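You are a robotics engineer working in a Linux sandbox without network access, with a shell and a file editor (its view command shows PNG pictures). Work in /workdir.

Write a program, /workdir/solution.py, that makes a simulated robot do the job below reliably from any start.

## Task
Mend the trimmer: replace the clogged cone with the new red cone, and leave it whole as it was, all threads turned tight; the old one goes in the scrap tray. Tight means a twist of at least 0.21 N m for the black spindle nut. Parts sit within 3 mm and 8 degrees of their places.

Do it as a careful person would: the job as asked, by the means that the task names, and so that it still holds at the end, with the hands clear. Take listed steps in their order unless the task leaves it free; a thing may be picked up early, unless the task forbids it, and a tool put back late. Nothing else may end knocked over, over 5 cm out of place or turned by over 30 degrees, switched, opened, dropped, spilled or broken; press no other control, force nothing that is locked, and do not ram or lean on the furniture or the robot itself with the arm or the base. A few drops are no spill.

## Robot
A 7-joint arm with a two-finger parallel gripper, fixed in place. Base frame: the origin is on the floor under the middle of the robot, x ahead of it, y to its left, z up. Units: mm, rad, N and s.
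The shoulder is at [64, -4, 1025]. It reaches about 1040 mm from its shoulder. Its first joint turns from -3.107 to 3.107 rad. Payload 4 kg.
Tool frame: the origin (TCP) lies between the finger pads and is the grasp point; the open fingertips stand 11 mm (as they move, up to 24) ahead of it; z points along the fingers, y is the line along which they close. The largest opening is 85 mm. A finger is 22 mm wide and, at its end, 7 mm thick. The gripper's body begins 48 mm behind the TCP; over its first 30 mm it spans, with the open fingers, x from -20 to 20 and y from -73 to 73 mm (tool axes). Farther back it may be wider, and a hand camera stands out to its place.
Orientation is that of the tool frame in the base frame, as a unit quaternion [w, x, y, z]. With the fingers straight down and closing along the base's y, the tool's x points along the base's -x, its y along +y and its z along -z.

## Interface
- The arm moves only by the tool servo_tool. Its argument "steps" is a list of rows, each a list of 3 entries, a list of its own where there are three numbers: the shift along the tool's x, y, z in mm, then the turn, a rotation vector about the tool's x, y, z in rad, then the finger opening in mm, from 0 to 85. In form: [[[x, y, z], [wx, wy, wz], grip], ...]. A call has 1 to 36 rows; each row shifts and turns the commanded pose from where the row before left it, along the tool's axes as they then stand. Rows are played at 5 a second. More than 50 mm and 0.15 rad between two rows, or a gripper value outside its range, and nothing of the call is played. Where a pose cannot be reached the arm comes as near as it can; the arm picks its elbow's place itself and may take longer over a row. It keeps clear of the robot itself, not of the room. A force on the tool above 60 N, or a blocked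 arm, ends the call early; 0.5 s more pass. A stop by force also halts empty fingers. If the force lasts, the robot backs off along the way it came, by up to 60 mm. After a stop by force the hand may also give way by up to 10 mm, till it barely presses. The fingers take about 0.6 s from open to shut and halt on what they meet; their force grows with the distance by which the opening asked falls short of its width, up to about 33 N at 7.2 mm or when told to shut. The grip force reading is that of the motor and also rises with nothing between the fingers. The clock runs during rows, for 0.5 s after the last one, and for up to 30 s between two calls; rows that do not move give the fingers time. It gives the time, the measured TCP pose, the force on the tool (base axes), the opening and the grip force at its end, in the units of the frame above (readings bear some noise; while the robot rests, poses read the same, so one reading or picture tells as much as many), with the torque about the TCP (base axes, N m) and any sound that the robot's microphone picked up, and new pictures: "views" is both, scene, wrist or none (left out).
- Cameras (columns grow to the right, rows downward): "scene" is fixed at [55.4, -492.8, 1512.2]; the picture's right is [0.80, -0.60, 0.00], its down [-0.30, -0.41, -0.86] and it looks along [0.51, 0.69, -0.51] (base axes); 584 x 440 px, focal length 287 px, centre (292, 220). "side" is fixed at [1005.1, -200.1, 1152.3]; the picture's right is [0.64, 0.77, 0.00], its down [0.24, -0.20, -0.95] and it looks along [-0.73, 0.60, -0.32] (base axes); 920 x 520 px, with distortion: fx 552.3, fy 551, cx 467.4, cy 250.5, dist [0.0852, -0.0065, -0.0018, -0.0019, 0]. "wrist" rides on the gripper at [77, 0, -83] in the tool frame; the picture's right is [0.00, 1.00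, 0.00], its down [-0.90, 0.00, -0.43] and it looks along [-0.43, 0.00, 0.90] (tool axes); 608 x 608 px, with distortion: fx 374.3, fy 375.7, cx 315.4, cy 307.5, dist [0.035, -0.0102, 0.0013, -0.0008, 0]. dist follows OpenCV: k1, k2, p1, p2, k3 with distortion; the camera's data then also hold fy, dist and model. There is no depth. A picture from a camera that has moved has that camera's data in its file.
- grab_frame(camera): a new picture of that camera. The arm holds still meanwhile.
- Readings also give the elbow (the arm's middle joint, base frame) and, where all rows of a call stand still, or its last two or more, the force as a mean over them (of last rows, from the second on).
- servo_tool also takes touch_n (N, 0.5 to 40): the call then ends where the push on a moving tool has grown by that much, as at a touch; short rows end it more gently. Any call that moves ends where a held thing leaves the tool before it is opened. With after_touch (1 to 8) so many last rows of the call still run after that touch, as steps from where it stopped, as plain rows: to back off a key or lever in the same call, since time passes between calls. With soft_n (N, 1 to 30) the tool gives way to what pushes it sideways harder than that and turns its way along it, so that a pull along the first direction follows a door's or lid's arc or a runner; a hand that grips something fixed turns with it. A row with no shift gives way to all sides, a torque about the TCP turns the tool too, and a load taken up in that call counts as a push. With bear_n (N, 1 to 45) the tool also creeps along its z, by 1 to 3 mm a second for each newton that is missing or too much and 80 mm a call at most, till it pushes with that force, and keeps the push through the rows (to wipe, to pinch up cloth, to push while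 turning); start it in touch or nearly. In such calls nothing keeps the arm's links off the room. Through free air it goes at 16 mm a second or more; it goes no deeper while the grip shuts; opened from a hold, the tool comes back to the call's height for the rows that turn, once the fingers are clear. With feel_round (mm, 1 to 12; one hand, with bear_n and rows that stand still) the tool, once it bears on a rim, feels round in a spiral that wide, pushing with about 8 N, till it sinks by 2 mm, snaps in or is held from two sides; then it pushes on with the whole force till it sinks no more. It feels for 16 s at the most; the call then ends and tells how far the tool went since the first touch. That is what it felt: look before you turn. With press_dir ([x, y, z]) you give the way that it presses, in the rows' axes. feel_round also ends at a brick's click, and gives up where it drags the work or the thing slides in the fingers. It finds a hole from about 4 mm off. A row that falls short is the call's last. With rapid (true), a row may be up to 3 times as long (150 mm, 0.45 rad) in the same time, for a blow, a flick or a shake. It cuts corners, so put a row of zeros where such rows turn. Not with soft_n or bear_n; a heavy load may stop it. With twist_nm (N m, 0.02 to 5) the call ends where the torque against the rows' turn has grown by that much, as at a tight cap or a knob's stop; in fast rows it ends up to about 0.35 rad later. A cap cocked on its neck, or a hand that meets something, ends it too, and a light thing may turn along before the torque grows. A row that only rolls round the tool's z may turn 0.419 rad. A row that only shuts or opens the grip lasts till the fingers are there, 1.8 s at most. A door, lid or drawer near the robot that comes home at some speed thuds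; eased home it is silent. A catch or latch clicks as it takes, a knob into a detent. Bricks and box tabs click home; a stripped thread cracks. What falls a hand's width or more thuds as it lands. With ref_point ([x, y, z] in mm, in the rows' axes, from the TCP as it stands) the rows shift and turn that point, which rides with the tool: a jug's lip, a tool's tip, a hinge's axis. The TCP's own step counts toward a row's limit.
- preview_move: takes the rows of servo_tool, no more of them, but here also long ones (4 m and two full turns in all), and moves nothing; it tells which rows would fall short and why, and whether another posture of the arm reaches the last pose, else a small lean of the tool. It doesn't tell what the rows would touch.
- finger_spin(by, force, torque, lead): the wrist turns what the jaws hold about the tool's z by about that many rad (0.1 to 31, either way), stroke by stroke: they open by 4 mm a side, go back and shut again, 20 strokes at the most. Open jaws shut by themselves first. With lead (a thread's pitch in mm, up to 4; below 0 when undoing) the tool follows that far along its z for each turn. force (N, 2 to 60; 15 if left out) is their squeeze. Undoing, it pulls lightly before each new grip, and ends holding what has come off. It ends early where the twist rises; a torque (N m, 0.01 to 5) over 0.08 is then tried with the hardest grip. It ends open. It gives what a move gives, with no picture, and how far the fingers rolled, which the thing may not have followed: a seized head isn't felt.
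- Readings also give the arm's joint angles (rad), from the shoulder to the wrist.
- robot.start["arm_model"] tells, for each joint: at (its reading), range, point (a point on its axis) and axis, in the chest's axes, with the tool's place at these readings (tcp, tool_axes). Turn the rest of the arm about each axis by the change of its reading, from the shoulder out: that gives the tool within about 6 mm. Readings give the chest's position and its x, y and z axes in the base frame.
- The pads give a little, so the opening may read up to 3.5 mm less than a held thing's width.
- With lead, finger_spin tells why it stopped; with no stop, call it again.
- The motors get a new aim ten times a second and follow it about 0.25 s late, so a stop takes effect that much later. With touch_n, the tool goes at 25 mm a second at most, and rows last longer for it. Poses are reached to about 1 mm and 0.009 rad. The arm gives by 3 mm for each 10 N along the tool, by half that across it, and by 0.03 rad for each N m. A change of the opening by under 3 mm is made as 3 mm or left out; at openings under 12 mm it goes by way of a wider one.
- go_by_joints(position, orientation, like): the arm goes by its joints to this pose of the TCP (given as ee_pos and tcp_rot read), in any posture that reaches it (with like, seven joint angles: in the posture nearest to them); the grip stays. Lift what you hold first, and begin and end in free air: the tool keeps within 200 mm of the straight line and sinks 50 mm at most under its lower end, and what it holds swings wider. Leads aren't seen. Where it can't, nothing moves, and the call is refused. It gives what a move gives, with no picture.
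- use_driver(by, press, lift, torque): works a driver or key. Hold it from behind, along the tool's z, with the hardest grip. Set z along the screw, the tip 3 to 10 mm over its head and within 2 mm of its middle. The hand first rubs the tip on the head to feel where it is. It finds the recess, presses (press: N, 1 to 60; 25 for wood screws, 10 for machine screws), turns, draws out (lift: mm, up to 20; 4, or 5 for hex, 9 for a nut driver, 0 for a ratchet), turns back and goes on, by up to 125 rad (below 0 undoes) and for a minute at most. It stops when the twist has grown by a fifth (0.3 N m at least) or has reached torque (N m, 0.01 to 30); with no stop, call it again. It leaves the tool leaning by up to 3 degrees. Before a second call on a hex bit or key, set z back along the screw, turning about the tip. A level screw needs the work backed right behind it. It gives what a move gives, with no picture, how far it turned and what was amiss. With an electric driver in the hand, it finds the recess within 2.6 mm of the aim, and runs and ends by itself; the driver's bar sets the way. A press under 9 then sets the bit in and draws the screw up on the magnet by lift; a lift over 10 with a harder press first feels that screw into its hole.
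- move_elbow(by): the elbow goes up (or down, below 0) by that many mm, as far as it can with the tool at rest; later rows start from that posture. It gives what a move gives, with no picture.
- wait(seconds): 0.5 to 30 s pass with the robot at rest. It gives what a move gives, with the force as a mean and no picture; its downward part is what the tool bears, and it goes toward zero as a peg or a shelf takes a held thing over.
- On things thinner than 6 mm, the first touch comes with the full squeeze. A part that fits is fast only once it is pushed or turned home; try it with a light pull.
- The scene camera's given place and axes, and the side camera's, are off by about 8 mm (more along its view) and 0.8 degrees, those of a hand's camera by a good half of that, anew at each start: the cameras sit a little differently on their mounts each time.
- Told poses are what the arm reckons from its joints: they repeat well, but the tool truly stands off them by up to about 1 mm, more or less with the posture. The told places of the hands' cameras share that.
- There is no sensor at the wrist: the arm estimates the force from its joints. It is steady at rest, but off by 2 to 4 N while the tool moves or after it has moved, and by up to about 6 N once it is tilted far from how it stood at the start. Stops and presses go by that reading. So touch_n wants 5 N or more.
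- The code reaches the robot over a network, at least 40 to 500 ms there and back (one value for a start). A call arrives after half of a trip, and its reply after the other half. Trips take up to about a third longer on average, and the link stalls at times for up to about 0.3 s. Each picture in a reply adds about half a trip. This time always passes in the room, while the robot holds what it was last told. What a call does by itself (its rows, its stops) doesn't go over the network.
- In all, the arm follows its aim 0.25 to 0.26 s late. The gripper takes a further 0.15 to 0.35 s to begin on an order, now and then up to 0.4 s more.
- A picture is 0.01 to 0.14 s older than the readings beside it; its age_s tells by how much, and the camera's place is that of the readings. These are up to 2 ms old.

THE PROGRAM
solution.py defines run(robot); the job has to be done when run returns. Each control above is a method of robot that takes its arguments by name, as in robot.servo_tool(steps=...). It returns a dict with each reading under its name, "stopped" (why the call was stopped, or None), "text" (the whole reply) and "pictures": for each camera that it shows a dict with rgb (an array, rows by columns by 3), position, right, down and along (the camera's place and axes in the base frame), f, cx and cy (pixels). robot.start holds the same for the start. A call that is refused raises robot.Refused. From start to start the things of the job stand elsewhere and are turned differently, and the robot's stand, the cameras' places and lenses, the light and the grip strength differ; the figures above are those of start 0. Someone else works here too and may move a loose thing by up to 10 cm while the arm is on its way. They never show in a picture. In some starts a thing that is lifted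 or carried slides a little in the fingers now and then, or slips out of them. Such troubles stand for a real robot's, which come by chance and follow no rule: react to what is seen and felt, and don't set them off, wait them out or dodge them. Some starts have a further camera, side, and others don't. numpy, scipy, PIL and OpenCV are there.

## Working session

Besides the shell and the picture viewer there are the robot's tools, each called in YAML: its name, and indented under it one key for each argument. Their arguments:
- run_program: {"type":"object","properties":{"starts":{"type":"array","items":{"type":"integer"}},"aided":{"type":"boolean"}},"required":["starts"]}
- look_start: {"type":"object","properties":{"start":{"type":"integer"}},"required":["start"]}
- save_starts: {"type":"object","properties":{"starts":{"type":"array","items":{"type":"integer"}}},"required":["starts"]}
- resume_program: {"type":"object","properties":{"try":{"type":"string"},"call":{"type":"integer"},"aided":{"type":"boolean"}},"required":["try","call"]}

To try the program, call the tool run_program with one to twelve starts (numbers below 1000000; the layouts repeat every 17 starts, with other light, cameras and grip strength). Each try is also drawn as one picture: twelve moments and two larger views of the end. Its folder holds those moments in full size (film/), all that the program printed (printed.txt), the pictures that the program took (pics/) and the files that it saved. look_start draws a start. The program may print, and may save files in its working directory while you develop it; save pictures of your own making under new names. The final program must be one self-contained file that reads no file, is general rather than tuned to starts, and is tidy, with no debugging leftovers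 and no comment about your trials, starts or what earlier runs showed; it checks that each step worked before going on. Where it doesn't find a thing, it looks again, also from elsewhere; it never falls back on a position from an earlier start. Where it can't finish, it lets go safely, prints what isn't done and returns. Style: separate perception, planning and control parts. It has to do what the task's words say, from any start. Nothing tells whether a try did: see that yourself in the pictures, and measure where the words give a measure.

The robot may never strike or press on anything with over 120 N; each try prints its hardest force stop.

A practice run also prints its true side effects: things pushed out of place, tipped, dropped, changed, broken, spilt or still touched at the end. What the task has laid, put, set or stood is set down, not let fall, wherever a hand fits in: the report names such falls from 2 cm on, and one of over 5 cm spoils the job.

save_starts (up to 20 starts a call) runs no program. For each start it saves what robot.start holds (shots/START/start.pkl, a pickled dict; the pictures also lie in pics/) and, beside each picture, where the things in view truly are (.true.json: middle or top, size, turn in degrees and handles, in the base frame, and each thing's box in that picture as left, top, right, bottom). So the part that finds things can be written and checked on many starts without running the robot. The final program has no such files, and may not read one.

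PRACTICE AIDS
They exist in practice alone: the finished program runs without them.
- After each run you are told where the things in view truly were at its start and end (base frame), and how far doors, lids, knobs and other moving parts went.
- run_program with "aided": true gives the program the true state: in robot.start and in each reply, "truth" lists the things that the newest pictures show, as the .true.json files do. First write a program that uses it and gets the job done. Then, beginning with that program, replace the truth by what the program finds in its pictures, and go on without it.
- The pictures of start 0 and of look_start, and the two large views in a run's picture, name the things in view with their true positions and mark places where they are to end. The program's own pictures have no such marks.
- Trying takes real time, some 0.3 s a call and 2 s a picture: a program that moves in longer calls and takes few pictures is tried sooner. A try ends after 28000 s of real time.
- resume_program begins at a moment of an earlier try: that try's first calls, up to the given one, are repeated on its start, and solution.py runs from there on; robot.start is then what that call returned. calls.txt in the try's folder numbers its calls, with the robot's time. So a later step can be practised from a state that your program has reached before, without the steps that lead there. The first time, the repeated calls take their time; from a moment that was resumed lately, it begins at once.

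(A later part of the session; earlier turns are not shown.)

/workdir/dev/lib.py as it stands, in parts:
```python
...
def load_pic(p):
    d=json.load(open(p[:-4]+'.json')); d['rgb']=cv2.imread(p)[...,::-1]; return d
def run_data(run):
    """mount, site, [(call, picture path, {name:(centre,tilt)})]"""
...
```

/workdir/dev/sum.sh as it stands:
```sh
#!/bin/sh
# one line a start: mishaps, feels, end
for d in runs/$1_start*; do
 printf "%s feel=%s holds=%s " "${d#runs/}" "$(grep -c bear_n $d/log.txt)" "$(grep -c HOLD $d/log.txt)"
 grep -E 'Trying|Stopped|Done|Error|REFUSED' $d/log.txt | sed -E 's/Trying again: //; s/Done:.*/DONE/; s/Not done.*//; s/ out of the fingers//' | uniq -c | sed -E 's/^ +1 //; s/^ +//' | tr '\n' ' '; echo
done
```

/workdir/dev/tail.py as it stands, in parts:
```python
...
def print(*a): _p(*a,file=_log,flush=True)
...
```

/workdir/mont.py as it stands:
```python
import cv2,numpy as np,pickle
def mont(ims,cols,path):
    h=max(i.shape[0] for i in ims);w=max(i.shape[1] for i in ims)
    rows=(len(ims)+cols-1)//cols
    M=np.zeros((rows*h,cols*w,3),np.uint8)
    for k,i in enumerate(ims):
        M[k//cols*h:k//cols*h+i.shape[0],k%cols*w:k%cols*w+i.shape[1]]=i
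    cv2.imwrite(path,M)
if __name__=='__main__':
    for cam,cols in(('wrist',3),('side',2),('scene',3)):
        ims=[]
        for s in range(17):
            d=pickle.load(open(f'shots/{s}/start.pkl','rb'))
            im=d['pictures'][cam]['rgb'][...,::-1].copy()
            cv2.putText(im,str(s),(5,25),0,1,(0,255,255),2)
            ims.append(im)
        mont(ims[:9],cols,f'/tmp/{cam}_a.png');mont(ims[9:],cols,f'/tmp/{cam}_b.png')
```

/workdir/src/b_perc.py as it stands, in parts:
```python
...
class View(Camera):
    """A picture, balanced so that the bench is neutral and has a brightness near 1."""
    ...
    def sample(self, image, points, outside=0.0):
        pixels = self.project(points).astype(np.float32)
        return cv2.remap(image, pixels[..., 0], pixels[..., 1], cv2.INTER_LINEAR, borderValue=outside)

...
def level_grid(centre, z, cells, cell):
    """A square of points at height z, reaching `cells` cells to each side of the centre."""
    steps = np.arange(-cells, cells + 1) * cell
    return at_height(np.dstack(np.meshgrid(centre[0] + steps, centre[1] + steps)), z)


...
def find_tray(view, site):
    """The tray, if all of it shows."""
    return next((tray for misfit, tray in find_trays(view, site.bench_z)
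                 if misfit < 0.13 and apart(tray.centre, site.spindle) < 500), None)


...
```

run_program:
  starts: [87,88,90,91,92]
  aided: true

```text
start 87: the program ran to its end; ended at 952 s after 276 calls; force stops 0; side effects: none; picture: runs/018_start87/film.png
truly, at the start (base frame, mm): red cone middle [452.0, 488.0, 758.0], turned 12.0 degrees; steel flange middle [505.0, 364.0, 864.0], turned -45.0 degrees; black spindle nut middle [505.0, 364.0, 877.0], turned -45.0 degrees; clogged cone middle [505.0, 364.0, 842.0], turned -45.0 degrees; scrap tray top [629.0, 219.0, 744.0], turned -45.0 degrees
truly, at the end (base frame, mm): red cone middle [506.0, 364.0, 842.0], turned -67.0 degrees; steel flange middle [505.0, 365.0, 864.0], turned -36.0 degrees; black spindle nut middle [505.0, 364.0, 877.0], turned 138.0 degrees; clogged cone middle [629.0, 217.0, 762.0], turned -120.0 degrees; scrap tray top [629.0, 219.0, 744.0], turned -45.0 degrees; arch trimmer middle [505.0, 364.0, 811.0], turned -45.0 degrees; cast brush middle [629.0, 446.0, 748.0], turned -37.0 degrees; dial middle [509.0, 594.0, 788.0], turned to 0.0 degrees (shut 0.0, open 355.0); scrap tray middle [629.0, 219.0, 752.0], turned -45.0 degrees; kitchen timer middle [509.0, 594.0, 757.0], turned -45.0 degrees; bath time dial middle [748.0, 614.0, 775.0], turned to 0.0 degrees (shut 0.0, open 270.0); bath go key middle [783.0, 588.0, 775.0], slid to -0.0 (shut 0.0, open 2.0); curing time dial middle [539.0, 751.0, 825.0], turned to 0.0 degrees (shut 0.0, open 270.0); kitchen scale middle [855.0, 333.0, 749.0], turned -45.0 degrees; bath lid middle [785.0, 672.0, 880.0], turned -45.0 degrees
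truly, parts that move: kitchen scale tare button slides from 0 (shut) to 2 (open) mm: -0 at the start, -0 to -0 on the way, -0 at the end; dial turns from 0 (shut) to 355 (open) degrees: 0 at the start, 0 to 0 on the way, 0 at the end; bath time dial turns from 0 (shut) to 270 (open) degrees: 0 at the start, 0 to 0 on the way, 0 at the end; bath go key slides from 0 (shut) to 2 (open) mm: -0 at the start, -0 to -0 on the way, -0 at the end; curing time dial turns from 0 (shut) to 270 (open) degrees: 0 at the start, 0 to 0 on the way, 0 at the end; top blue cabinet drawer slides from 0 (shut) to 315 (open) mm: 0 at the start, 0 to 0 on the way, 0 at the end; start key slides from 0 (shut) to 2 (open) mm: -0 at the start, -0 to -0 on the way, -0 at the end; curing box door turns from 0 (shut) to 115 (open) degrees: 0 at the start, 0 to 0 on the way, 0 at the end

start 88: the program ran to its end; ended at 1041 s after 328 calls; force stops 0; side effects: none; picture: runs/018_start88/film.png
truly, at the start (base frame, mm): red cone middle [460.0, 331.0, 758.0], turned -10.0 degrees; steel flange middle [576.0, 294.0, 864.0], turned -45.0 degrees; black spindle nut middle [576.0, 294.0, 877.0], turned -45.0 degrees; clogged cone middle [576.0, 294.0, 842.0], turned -45.0 degrees; scrap tray top [700.0, 149.0, 744.0], turned -45.0 degrees; arch trimmer middle [576.0, 294.0, 811.0], turned -45.0 degrees
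truly, at the end (base frame, mm): red cone middle [576.0, 294.0, 842.0], turned 177.0 degrees; steel flange middle [576.0, 294.0, 864.0], turned 135.0 degrees; black spindle nut middle [576.0, 294.0, 877.0], turned 127.0 degrees; clogged cone middle [698.0, 146.0, 762.0], turned -110.0 degrees; scrap tray top [700.0, 149.0, 744.0], turned -45.0 degrees; arch trimmer middle [576.0, 294.0, 811.0], turned -45.0 degrees; cast brush middle [700.0, 375.0, 748.0], turned -37.0 degrees; dial middle [580.0, 523.0, 788.0], turned to 0.0 degrees (shut 0.0, open 355.0); scrap tray middle [700.0, 149.0, 752.0], turned -45.0 degrees; kitchen timer middle [580.0, 523.0, 757.0], turned -45.0 degrees; bath time dial middle [819.0, 543.0, 775.0], turned to 0.0 degrees (shut 0.0, open 270.0); bath go key middle [854.0, 518.0, 775.0], slid to -0.0 (shut 0.0, open 2.0); curing time dial middle [609.0, 681.0, 825.0], turned to 0.0 degrees (shut 0.0, open 270.0); kitchen scale tare button middle [904.0, 162.0, 759.0], slid to -0.0 (shut 0.0, open 2.0); kitchen scale middle [926.0, 262.0, 749.0], turned -45.0 degrees; bath lid middle [855.0, 601.0, 880.0], turned -45.0 degrees
truly, parts that move: kitchen scale tare button slides from 0 (shut) to 2 (open) mm: -0 at the start, -0 to -0 on the way, -0 at the end; dial turns from 0 (shut) to 355 (open) degrees: 0 at the start, 0 to 0 on the way, 0 at the end; bath time dial turns from 0 (shut) to 270 (open) degrees: 0 at the start, 0 to 0 on the way, 0 at the end; curing time dial turns from 0 (shut) to 270 (open) degrees: 0 at the start, 0 to 0 on the way, 0 at the end; bath go key slides from 0 (shut) to 2 (open) mm: -0 at the start, -0 to -0 on the way, -0 at the end; top blue cabinet drawer slides from 0 (shut) to 315 (open) mm: 0 at the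 start, 0 to 0 on the way, 0 at the end; start key slides from 0 (shut) to 2 (open) mm: -0 at the start, -0 to -0 on the way, -0 at the end; top grey cabinet drawer slides from 0 (shut) to 315 (open) mm: 0 at the start, 0 to 0 on the way, 0 at the end

start 90: the program ran to its end; ended at 923 s after 255 calls; force stops 0; side effects: none; picture: runs/018_start90/film.png
truly, at the start (base frame, mm): red cone middle [397.0, 354.0, 758.0], turned -74.0 degrees; steel flange middle [505.0, 294.0, 864.0], turned -45.0 degrees; black spindle nut middle [505.0, 294.0, 877.0], turned -45.0 degrees; clogged cone middle [505.0, 294.0, 842.0], turned -45.0 degrees; scrap tray top [629.0, 149.0, 744.0], turned -45.0 degrees
truly, at the end (base frame, mm): red cone middle [506.0, 294.0, 842.0], turned 100.0 degrees; steel flange middle [506.0, 294.0, 864.0], turned -43.0 degrees; black spindle nut middle [505.0, 294.0, 877.0], turned -49.0 degrees; clogged cone middle [628.0, 148.0, 762.0], turned 45.0 degrees; scrap tray top [629.0, 149.0, 744.0], turned -45.0 degrees; arch trimmer middle [505.0, 294.0, 811.0], turned -45.0 degrees; cast brush middle [629.0, 375.0, 748.0], turned -37.0 degrees; dial middle [509.0, 523.0, 788.0], turned to 0.0 degrees (shut 0.0, open 355.0); scrap tray middle [629.0, 149.0, 752.0], turned -45.0 degrees; kitchen timer middle [509.0, 523.0, 757.0], turned -45.0 degrees; bath time dial middle [748.0, 543.0, 775.0], turned to 0.0 degrees (shut 0.0, open 270.0); bath go key middle [783.0, 518.0, 775.0], slid to -0.0 (shut 0.0, open 2.0); curing time dial middle [539.0, 681.0, 825.0], turned to 0.0 degrees (shut 0.0, open 270.0); kitchen scale tare button middle [834.0, 162.0, 759.0], slid to -0.0 (shut 0.0, open 2.0); kitchen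 scale middle [855.0, 262.0, 749.0], turned -45.0 degrees; bath lid middle [785.0, 601.0, 880.0], turned -45.0 degrees
truly, parts that move: kitchen scale tare button slides from 0 (shut) to 2 (open) mm: -0 at the start, -0 to -0 on the way, -0 at the end; dial turns from 0 (shut) to 355 (open) degrees: 0 at the start, 0 to 0 on the way, 0 at the end; bath time dial turns from 0 (shut) to 270 (open) degrees: 0 at the start, 0 to 0 on the way, 0 at the end; curing time dial turns from 0 (shut) to 270 (open) degrees: 0 at the start, 0 to 0 on the way, 0 at the end; bath go key slides from 0 (shut) to 2 (open) mm: -0 at the start, -0 to -0 on the way, -0 at the end; top blue cabinet drawer slides from 0 (shut) to 315 (open) mm: 0 at the start, 0 to 0 on the way, 0 at the end; start key slides from 0 (shut) to 2 (open) mm: -0 at the start, -0 to -0 on the way, -0 at the end; curing box door turns from 0 (shut) to 115 (open) degrees: 0 at the start, 0 to 0 on the way, 0 at the end

start 91: the program ran to its end; ended at 943 s after 272 calls; force stops 0; side effects: at cone worn was dropped, not set down; picture: runs/018_start91/film.png
truly, at the start (base frame, mm): red cone middle [599.0, 115.0, 758.0], turned 85.0 degrees; steel flange middle [565.0, 0.0, 864.0], turned -90.0 degrees; black spindle nut middle [565.0, 0.0, 877.0], turned -90.0 degrees; clogged cone middle [565.0, 0.0, 842.0], turned -90.0 degrees; scrap tray top [550.0, -190.0, 744.0], turned -90.0 degrees; scrap tray middle [550.0, -190.0, 752.0], turned -90.0 degrees; arch trimmer middle [565.0, 0.0, 811.0], turned -90.0 degrees
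truly, at the end (base frame, mm): red cone middle [565.0, 0.0, 842.0], turned 22.0 degrees; black spindle nut middle [565.0, 0.0, 877.0], turned -93.0 degrees; clogged cone middle [521.0, -180.0, 756.0], turned -1.0 degrees; scrap tray top [551.0, -183.0, 744.0], turned -89.0 degrees; arch trimmer middle [565.0, 0.0, 811.0], turned -90.0 degrees; cast brush middle [710.0, -30.0, 748.0], turned -82.0 degrees; dial middle [730.0, 160.0, 788.0], turned to 0.0 degrees (shut 0.0, open 355.0); scrap tray middle [551.0, -183.0, 752.0], turned -89.0 degrees; kitchen timer middle [730.0, 160.0, 757.0], turned -90.0 degrees; bath time dial middle [913.0, 5.0, 775.0], turned to 0.0 degrees (shut 0.0, open 270.0); kitchen scale tare button middle [704.0, -325.0, 759.0], slid to -0.0 (shut 0.0, open 2.0); kitchen scale middle [790.0, -270.0, 749.0], turned -90.0 degrees; bath lid middle [980.0, 20.0, 880.0], turned -90.0 degrees
truly, parts that move: kitchen scale tare button slides from 0 (shut) to 2 (open) mm: -0 at the start, -0 to -0 on the way, -0 at the end; dial turns from 0 (shut) to 355 (open) degrees: 0 at the start, 0 to 0 on the way, 0 at the end; bath time dial turns from 0 (shut) to 270 (open) degrees: 0 at the start, 0 to 0 on the way, 0 at the end; top blue cabinet drawer slides from 0 (shut) to 315 (open) mm: 0 at the start, 0 to 0 on the way, 0 at the end; start key slides from 0 (shut) to 2 (open) mm: -0 at the start, -0 to -0 on the way, -0 at the end; curing box door turns from 0 (shut) to 115 (open) degrees: 0 at the start, 0 to 0 on the way, 0 at the end; top grey cabinet drawer slides from 0 (shut) to 315 (open) mm: 0 at the start, 0 to 0 on the way, 0 at the end; second blue cabinet drawer slides from 0 (shut) to 315 (open) mm: 0 at the start, 0 to 0 on the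 way, 0 at the end

start 92: the program ran to its end; ended at 1678 s after 680 calls; force stops 0; side effects: none; picture: runs/018_start92/film.png
truly, at the start (base frame, mm): red cone middle [303.0, 335.0, 758.0], turned 160.0 degrees; steel flange middle [399.0, 400.0, 864.0], turned -45.0 degrees; black spindle nut middle [399.0, 400.0, 877.0], turned -45.0 degrees; clogged cone middle [399.0, 400.0, 842.0], turned -45.0 degrees; scrap tray top [523.0, 255.0, 744.0], turned -45.0 degrees
truly, at the end (base frame, mm): red cone middle [409.0, 236.0, 758.0], turned -30.0 degrees; steel flange middle [367.0, 427.0, 824.0], turned 44.0 degrees; black spindle nut middle [431.0, 374.0, 828.0], turned 128.0 degrees; clogged cone middle [522.0, 254.0, 762.0], turned 30.0 degrees; scrap tray top [523.0, 255.0, 744.0], turned -45.0 degrees; scrap tray middle [523.0, 255.0, 752.0], turned -45.0 degrees; arch trimmer middle [399.0, 400.0, 811.0], turned -45.0 degrees; cast brush middle [523.0, 481.0, 748.0], turned -37.0 degrees; kitchen scale tare button middle [728.0, 268.0, 759.0], slid to -0.0 (shut 0.0, open 2.0)
truly, parts that move: kitchen scale tare button slides from 0 (shut) to 2 (open) mm: -0 at the start, -0 to -0 on the way, -0 at the end; dial turns from 0 (shut) to 355 (open) degrees: 0 at the start, 0 to 0 on the way, 0 at the end; bath time dial turns from 0 (shut) to 270 (open) degrees: 0 at the start, 0 to 0 on the way, 0 at the end; curing time dial turns from 0 (shut) to 270 (open) degrees: 0 at the start, 0 to 0 on the way, 0 at the end; bath go key slides from 0 (shut) to 2 (open) mm: -0 at the start, -0 to -0 on the way, -0 at the end; top blue cabinet drawer slides from 0 (shut) to 315 (open) mm: 0 at the start, 0 to 0 on the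 way, 0 at the end; start key slides from 0 (shut) to 2 (open) mm: -0 at the start, -0 to -0 on the way, -0 at the end; second blue cabinet drawer slides from 0 (shut) to 315 (open) mm: 0 at the start, 0 to 0 on the way, 0 at the end
```

```bash
cd /workdir && dev/sum.sh 018; grep -n leant runs/018*/log.txt | cut -c1-260; for d in runs/018*; do echo $d; grep -E 'HOLD red|onto_bench|FORCED|Trying' $d/log.txt | sed -E 's/ +/ /g' | cut -c1-80; done
```

```text
018_start87 feel=3 holds=12 2 the red cone slipped. DONE 
018_start88 feel=4 holds=13 the red cone slipped. DONE 
018_start90 feel=3 holds=10 DONE 
018_start91 feel=3 holds=11 the clogged cone slipped. the red cone slipped. DONE 
018_start92 feel=0 holds=28 Stopped: the red cone couldn't be brought to its place.  
runs/018_start87
 HOLD red cone TIPPING [-0.6 0. 30.4] 0.0 0.0 25.9
 onto_bench (array([367., 507., 758.]), 0.95)
 HOLD red cone RIGHTING [-16. 0.2 21.6] -0.2 1.26 25.3
 FORCED HEADSTAND
 HOLD red cone TIPPING [ 0.3 -0. 30.2] 0.0 0.0 26.9
 onto_bench (array([363., 567., 760.]), 0.85)
Trying again: the red cone slipped out of the fingers.
 HOLD red cone LYING [-6.6 -0. 28.2] 0.4 0.4 25.6
Trying again: the red cone slipped out of the fingers.
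 HOLD red cone LYING [-3.3 -0. 28.1] 0.2 0.2 25.6
 onto_bench (array([370., 545., 768.]), 0.2)
 HOLD red cone RIGHTING [-17. -0. 17.9] -0.2 1.48 25.9
 HOLD red cone STANDING [ 0.9 -0. 29.8] 0.0 0.0 25.9
runs/018_start88
 HOLD red cone TIPPING [-3.1 -0. 30.9] 0.15 0.15 25.2
 onto_bench (array([438., 413., 766.]), -0.55)
 HOLD red cone TIPPING [ 0.3 0. 30.8] 0.0 0.0 25.2
 onto_bench (array([377., 427., 765.]), -0.7)
 HOLD red cone TIPPING [ 0.6 -0. 29.9] 0.0 0.0 26.0
 onto_bench (array([380., 426., 761.]), 0.85)
Trying again: the red cone slipped out of the fingers.
 HOLD red cone LYING [ 3.3 0. 28.4] -0.2 -0.2 26.5
 onto_bench (array([401., 353., 770.]), -0.2)
 HOLD red cone RIGHTING [-17.7 -0.2 16.3] 0.0 1.46 26.0
 FORCED HEADSTAND
 HOLD red cone TIPPING [ 0.9 -0. 29.4] 0.0 0.0 26.5
 onto_bench (array([380., 426., 760.]), 0.85)
 HOLD red cone RIGHTING [-18.6 0. 12.6] 0.0 1.68 25.5
 HOLD red cone STANDING [ 0.1 0. 29.9] 0.0 0.0 26.0
runs/018_start90
 HOLD red cone TIPPING [-6.3 -0. 31.7] 0.3 0.3 25.3
 onto_bench (array([382., 453., 762.]), -0.65)
 HOLD red cone RIGHTING [-18.1 -0.2 17. ] 0.0 1.46 25.6
 FORCED HEADSTAND
 HOLD red cone TIPPING [ 0.1 0. 30.1] 0.0 0.0 26.4
 onto_bench (array([321., 433., 760.]), 0.85)
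 HOLD red cone RIGHTING [-18.5 0. 13.3] 0.0 1.68 26.0
 HOLD red cone STANDING [-0.3 0. 30.1] 0.0 0.0 26.0
runs/018_start91
Trying again: the clogged cone slipped out of the fingers.
 HOLD red cone TIPPING [ 0.7 -0. 30. ] 0.0 0.0 26.0
Trying again: the red cone slipped out of the fingers.
 HOLD red cone LYING [-3.4 0. 28.8] 0.2 0.2 25.3
 onto_bench (array([621., 213., 769.]), 0.2)
 HOLD red cone RIGHTING [-15.5 -0. 22.2] -0.2 1.26 25.5
 FORCED HEADSTAND
 HOLD red cone TIPPING [ 0.3 0. 29.9] 0.0 0.0 26.9
 onto_bench (array([574., 201., 763.]), -0.7)
 HOLD red cone RIGHTING [-17.9 0. 13. ] 0.0 1.68 25.5
 HOLD red cone STANDING [-0.2 0. 29.9] 0.0 0.0 25.5
runs/018_start92
 HOLD red cone TIPPING [-2.4 -0. 31.4] 0.15 0.15 25.2
 onto_bench (array([399., 218., 766.]), -0.55)
 HOLD red cone TIPPING [-0. -0. 29.4] 0.0 0.0 25.6
 onto_bench (array([220., 445., 763.]), -0.7)
 HOLD red cone TIPPING [-0.4 -0. 30. ] 0.0 0.0 25.9
 onto_bench (array([399., 217., 763.]), -0.7)
 HOLD red cone TIPPING [ 0.5 -0. 29.3] 0.0 0.0 25.2
 onto_bench (array([220., 445., 763.]), -0.7)
 HOLD red cone TIPPING [ 0.7 -0. 29.8] 0.0 0.0 25.6
 onto_bench (array([220., 445., 763.]), -0.7)
 HOLD red cone TIPPING [ 0.3 -0. 29. ] 0.0 0.0 25.9
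 onto_bench (array([399., 218., 763.]), -0.7)
 HOLD red cone TIPPING [ 0.5 -0. 29.4] 0.0 0.0 25.9
 onto_bench (array([228., 427., 763.]), -0.7)
 HOLD red cone TIPPING [ 0. -0. 30.3] 0.0 0.0 25.9
 onto_bench (array([221., 446., 763.]), -0.7)
 HOLD red cone TIPPING [-0.4 -0. 29.8] 0.0 0.0 25.2
 onto_bench (array([221., 446., 763.]), -0.7)
 HOLD red cone TIPPING [ 0.2 -0. 29.4] 0.0 0.0 25.6
 onto_bench (array([220., 445., 763.]), -0.7)
 HOLD red cone TIPPING [ 0.4 -0. 29.8] 0.0 0.0 25.2
 onto_bench (array([220., 445., 763.]), -0.7)
 HOLD red cone TIPPING [ 0.8 -0. 29.2] 0.0 0.0 25.2
 onto_bench (array([220., 445., 763.]), -0.7)
 HOLD red cone TIPPING [ 0.2 -0. 29.4] 0.0 0.0 25.6
 onto_bench (array([220., 445., 763.]), -0.7)
 HOLD red cone TIPPING [-0.1 -0. 30.1] 0.0 0.0 25.9
 onto_bench (array([221., 446., 763.]), -0.7)
 HOLD red cone TIPPING [ 0.4 -0. 29.7] 0.0 0.0 25.6
 onto_bench (array([220., 445., 763.]), -0.7)
 HOLD red cone TIPPING [ 0.2 -0. 29.5] 0.0 0.0 25.6
 onto_bench (array([220., 445., 763.]), -0.7)
 HOLD red cone TIPPING [ 0.1 -0. 29.7] 0.0 0.0 25.9
 onto_bench (array([220., 445., 763.]), -0.7)
 HOLD red cone TIPPING [-0.1 0. 29.8] 0.0 0.0 25.2
 onto_bench (array([221., 445., 763.]), -0.7)
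 HOLD red cone TIPPING [-0.2 -0. 29.3] 0.0 0.0 25.2
 onto_bench (array([220., 445., 762.]), -0.7)
 HOLD red cone TIPPING [-0.1 -0. 30. ] 0.0 0.0 25.9
 onto_bench (array([221., 445., 763.]), -0.7)
 HOLD red cone TIPPING [-0.2 -0. 29.8] 0.0 0.0 25.6
 onto_bench (array([221., 445., 763.]), -0.7)
 HOLD red cone TIPPING [-1. -0. 29.6] 0.0 0.0 25.2
 onto_bench (array([221., 446., 762.]), -0.7)
 HOLD red cone TIPPING [-0.3 -0. 29.6] 0.0 0.0 25.9
 onto_bench (array([221., 445., 763.]), -0.7)
 HOLD red cone TIPPING [ 0.2 0. 30.1] 0.0 0.0 25.9
 onto_bench (array([221., 445., 763.]), -0.7)
 HOLD red cone TIPPING [ 0.3 -0. 29.7] 0.0 0.0 25.2
 onto_bench (array([399., 217., 763.]), -0.7)
```

```bash
cd /workdir && sed -n '/HOLD clogged/,/HOLD red/p' runs/018_start91/log.txt | cut -c1-240 | head -30; grep -h -B2 -A6 'clogged cone slipped' runs/01[2-7]*/log.txt | grep -E 'servo.*held|find_part|LOOK' | cut -c1-200
```

```text
     HOLD clogged cone STANDING [-0.2 -0.  29.6] 0.0 0.0 25.5
 78 servo 4 t350.1 [566.5, -0.4, 940.0] F[1.3, 1.5, -0.3] w25.5/43.8 q[0.2, 1.5, -0.1, 1.1, -1.3] e1381 
 79 servo 5 t351.9 [550.5, -191.0, 939.7] F[1.0, 1.4, -0.6] w15.6/2.3 q[0.3, 1.4, -0.2, 1.2, -1.1] e1370 heard: thud
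Trying again: the clogged cone slipped out of the fingers.
 80 move_ 0{'by': 200} t352.9 [550.4, -191.2, 939.9] F[0.9, 1.1, -0.4] w0.0/34.7 q[0.3, 1.4, -0.2, 1.2, -1.1] e1370 out of reach, approached as far as the arm can: row 1
 81 servo 1 t354.6 [550.4, -191.3, 939.8] F[0.6, 1.3, -0.1] w85.1/0.0 q[0.3, 1.4, -0.2, 1.2, -1.1] e1369 
 82 servo 17 t358.7 [550.8, -191.0, 940.1] F[2.2, 1.0, -1.0] w85.1/0.1 q[-0.3, 1.4, 0.2, 1.2, 0.9] e1368 
 83 LOOK spindle [566.0, -43.0, 828.0] t0; clogged [521.0, -180.0, 756.0] t96; red [599.0, 115.0, 758.0] t0;
     find_part ('clogged cone', ('tray', [523.9, -197.8, 757.9], [-0.08, 0.99, -0.11]))
 84 servo 1 t361.3 [521.8, -180.4, 939.7] F[1.6, 0.3, 0.6] w85.1/0.1 q[-0.3, 1.5, 0.2, 1.1, 0.9] e1384 
 85 LOOK spindle [566.0, -43.0, 828.0] t0; clogged [521.0, -180.0, 756.0] t96; red [599.0, 115.0, 758.0] t0;
     find_part ('clogged cone', ('tray', [524.1, -198.1, 757.9], [-0.08, 0.99, -0.11]))
 86 servo 8 t366.3 [600.1, 115.1, 940.8] F[2.4, 0.1, 0.3] w85.1/0.1 q[-0.4, 1.3, 0.3, 1.2, 0.8] e1349 
 87 LOOK spindle [566.0, -43.0, 828.0] t0; steel [567.0, 40.0, 824.0] t0; clogged [521.0, -180.0, 756.0] t96; red [599.0, 115.0, 758.0] t0;
     find_part ('red cone', ('bench', [600.3, 114.4, 739.9], ''))
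 88 servo 2 t370.6 [600.2, 114.6, 940.8] F[1.0, -0.5, 0.1] w85.1/0.1 q[-0.5, 1.2, 0.3, 1.3, 1.0] e1346 
 89 move_ 0{'by': 200} t371.9 [600.1, 114.7, 940.3] F[0.6, 0.6, -0.9] w85.1/0.1 q[-0.4, 1.2, 0.2, 1.2, 1.0] e1351 out of reach, approached as far as the arm can: row 1
 90 servo 1 t373.4 [600.1, 114.7, 940.4] F[0.6, 0.6, -0.9] w46.5/0.1 q[-0.4, 1.2, 0.2, 1.2, 1.0] e1351 
 91 servo 4{'touch_n': 8} t379.1 [600.6, 114.5, 813.5] F[2.7, 1.5, 0.8] w46.5/0.0 q[-0.3, 1.4, 0.3, 0.9, 1.0] e1307 
 92 LOOK spindle [566.0, -43.0, 828.0] t0; clogged [521.0, -180.0, 756.0] t96; red [599.0, 115.0, 758.0] t0;
     find_in_place ('red cone', ('bench', [600.1, 114.5, 739.9], ''), [0.86])
 93 servo 2{'touch_n': 6} t382.0 [600.2, 113.8, 769.9] F[2.4, -1.2, 0.3] w46.5/0.0 q[-0.3, 1.4, 0.3, 0.8, 1.0] e1288 
 94 LOOK spindle [566.0, -43.0, 828.0] t0; clogged [521.0, -180.0, 756.0] t96; red [599.0, 115.0, 758.0] t0;
     find_in_place ('red cone', ('bench', [600.2, 114.6, 739.9], ''), [0.85])
 95 servo 1 t384.2 [600.3, 113.9, 770.4] F[2.4, -1.1, 0.2] w26.0/43.4 q[-0.3, 1.4, 0.3, 0.8, 1.0] e1288 
     HOLD red cone TIPPING [ 0.7 -0.  30. ] 0.0 0.0 26.0
 73 servo 4 t321.2 [611.5, 400.5, 938.9] F[0.1, 1.3, 0.8] w0.0/35.6 q7 -1.46 e1228 stopped in row 4: the held thing left the tool; the commanded pose is now the measured one
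 76 LOOK spindle [635.0, 367.0, 828.0] t0; steel [585.0, 436.0, 824.0] t0; clogged [612.0, 399.0, 842.0] t0; red [394.0, 518.0, 758.0] t0;
     find_part ('clogged cone', ('spindle', [610.5, 401.4, 823.3], ''))
 82 LOOK
     find_part ('clogged cone', None)
 78 servo 4 t333.1 [610.2, 328.0, 934.5] F[-0.1, 0.7, -0.1] w0.0/26.3 q[-0.2, 0.8, 0.1, 1.4, 1.3] e1286 stopped in row 4: the held thing left the tool; the commanded pose is now the measured one
 82 LOOK spindle [632.0, 292.0, 828.0] t0; steel [590.0, 365.0, 824.0] t0; clogged [611.0, 329.0, 842.0] t0; red [483.0, 516.0, 758.0] t0;
     find_part ('clogged cone', ('spindle', [611.0, 327.7, 824.0], ''))
```

```bash
cd /workdir && ls runs/018_start91/pics | grep -E '08[0-9]' ; cat dev/lib.py; python - <<'E'
from PIL import Image; import glob
fs=sorted(glob.glob('/workdir/runs/018_start91/pics/*wrist.png')); print(len(fs),[f[-20:] for f in fs[18:30]])
E
```

```text
083_wrist.json
083_wrist.png
085_wrist.json
085_wrist.png
087_wrist.json
087_wrist.png
import sys,re,json,glob,ast; sys.path[:0]=['/workdir','/workdir/dev']
exec(''.join(open(f'/workdir/src/{n}.py').read() for n in ('a_head','b_perc','c_plan')))
from mont import mont
NAME={NUT:'black spindle nut',FLANGE:'steel flange',OLD_CONE:'clogged cone',NEW_CONE:'red cone'}
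SHOULDER=np.array([60.,0,1025])
def load_pic(p):
    d=json.load(open(p[:-4]+'.json')); d['rgb']=cv2.imread(p)[...,::-1]; return d
def run_data(run):
    """mount, site, [(call, picture path, {name:(centre,tilt)})]"""
    L=open(f'/workdir/runs/{run}/log.txt').read().split('\n')
    c=[l for l in L if 'calibrate' in l][-1]
    m,n,z=ast.literal_eval(re.sub(r'np.float64\(([^)]*)\)',r'\1',c.split('calibrate')[1].strip()))
    looks=[l for l in L if ' LOOK' in l]
    pics=sorted(glob.glob(f'/workdir/runs/{run}/pics/*_wrist.png'),key=lambda p:int(p.split('/')[-1].split('_')[0]))[1:]
    out=[]
    for l,p in zip(looks,pics):
        T={a:(np.array(ast.literal_eval(b)),float(t)) for a,b,t in re.findall(r'(\w+) (\[[^\]]*\]) t(\d+)',l)}
        out.append((int(l.split()[0]),p,T))
    site=Site(np.array(n),z-145)
    views=[View(load_pic(p),np.array(m)) for _,p,_ in out[:10]]
    site.heading=body_heading(views,site)
    site.tray=next(filter(None,(find_tray(v,site) for v in views)),None)
    return np.array(m),site,out
KEY={NUT:'spindle',FLANGE:'steel',OLD_CONE:'clogged',NEW_CONE:'red'}
50 ['1/pics/087_wrist.png', '1/pics/099_wrist.png', '1/pics/102_wrist.png', '1/pics/104_wrist.png', '1/pics/109_wrist.png', '1/pics/112_wrist.png', '1/pics/118_wrist.png', '1/pics/120_wrist.png', '1/pics/123_wrist.png', '1/pics/125_wrist.png', '1/pics/131_wrist.png', '1/pics/138_wrist.png']
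```

```bash
cd /workdir/dev && python - <<'E'
from lib import *
m,site,out=run_data('018_start91')
ims=[]
for n in (83,85):
    v=View(load_pic(f'/workdir/runs/018_start91/pics/0{n}_wrist.png'),m)
    t=find_tray(v,site); print(t)
    for z in (765,744):
        pts=level_grid([551,-183],z,200,0.35)
        im=np.clip(v.sample(v.rgb,pts)*200,0,255).astype(np.uint8)[...,::-1].copy()
        for k in range(-60,61,10):
            c=int(200+k/0.35); cv2.line(im,(c,195),(c,205),(255,0,0),1); cv2.line(im,(195,c),(205,c),(255,0,0),1)
        ims.append(im)
cv2.imwrite('/tmp/tray.png',np.vstack([np.hstack(ims[:2]),np.hstack(ims[2:])]))
E
```

```text
None
Tray(centre=array([ 550.26538086, -191.12982178]), heading=np.float64(1.5655078215022173))
```

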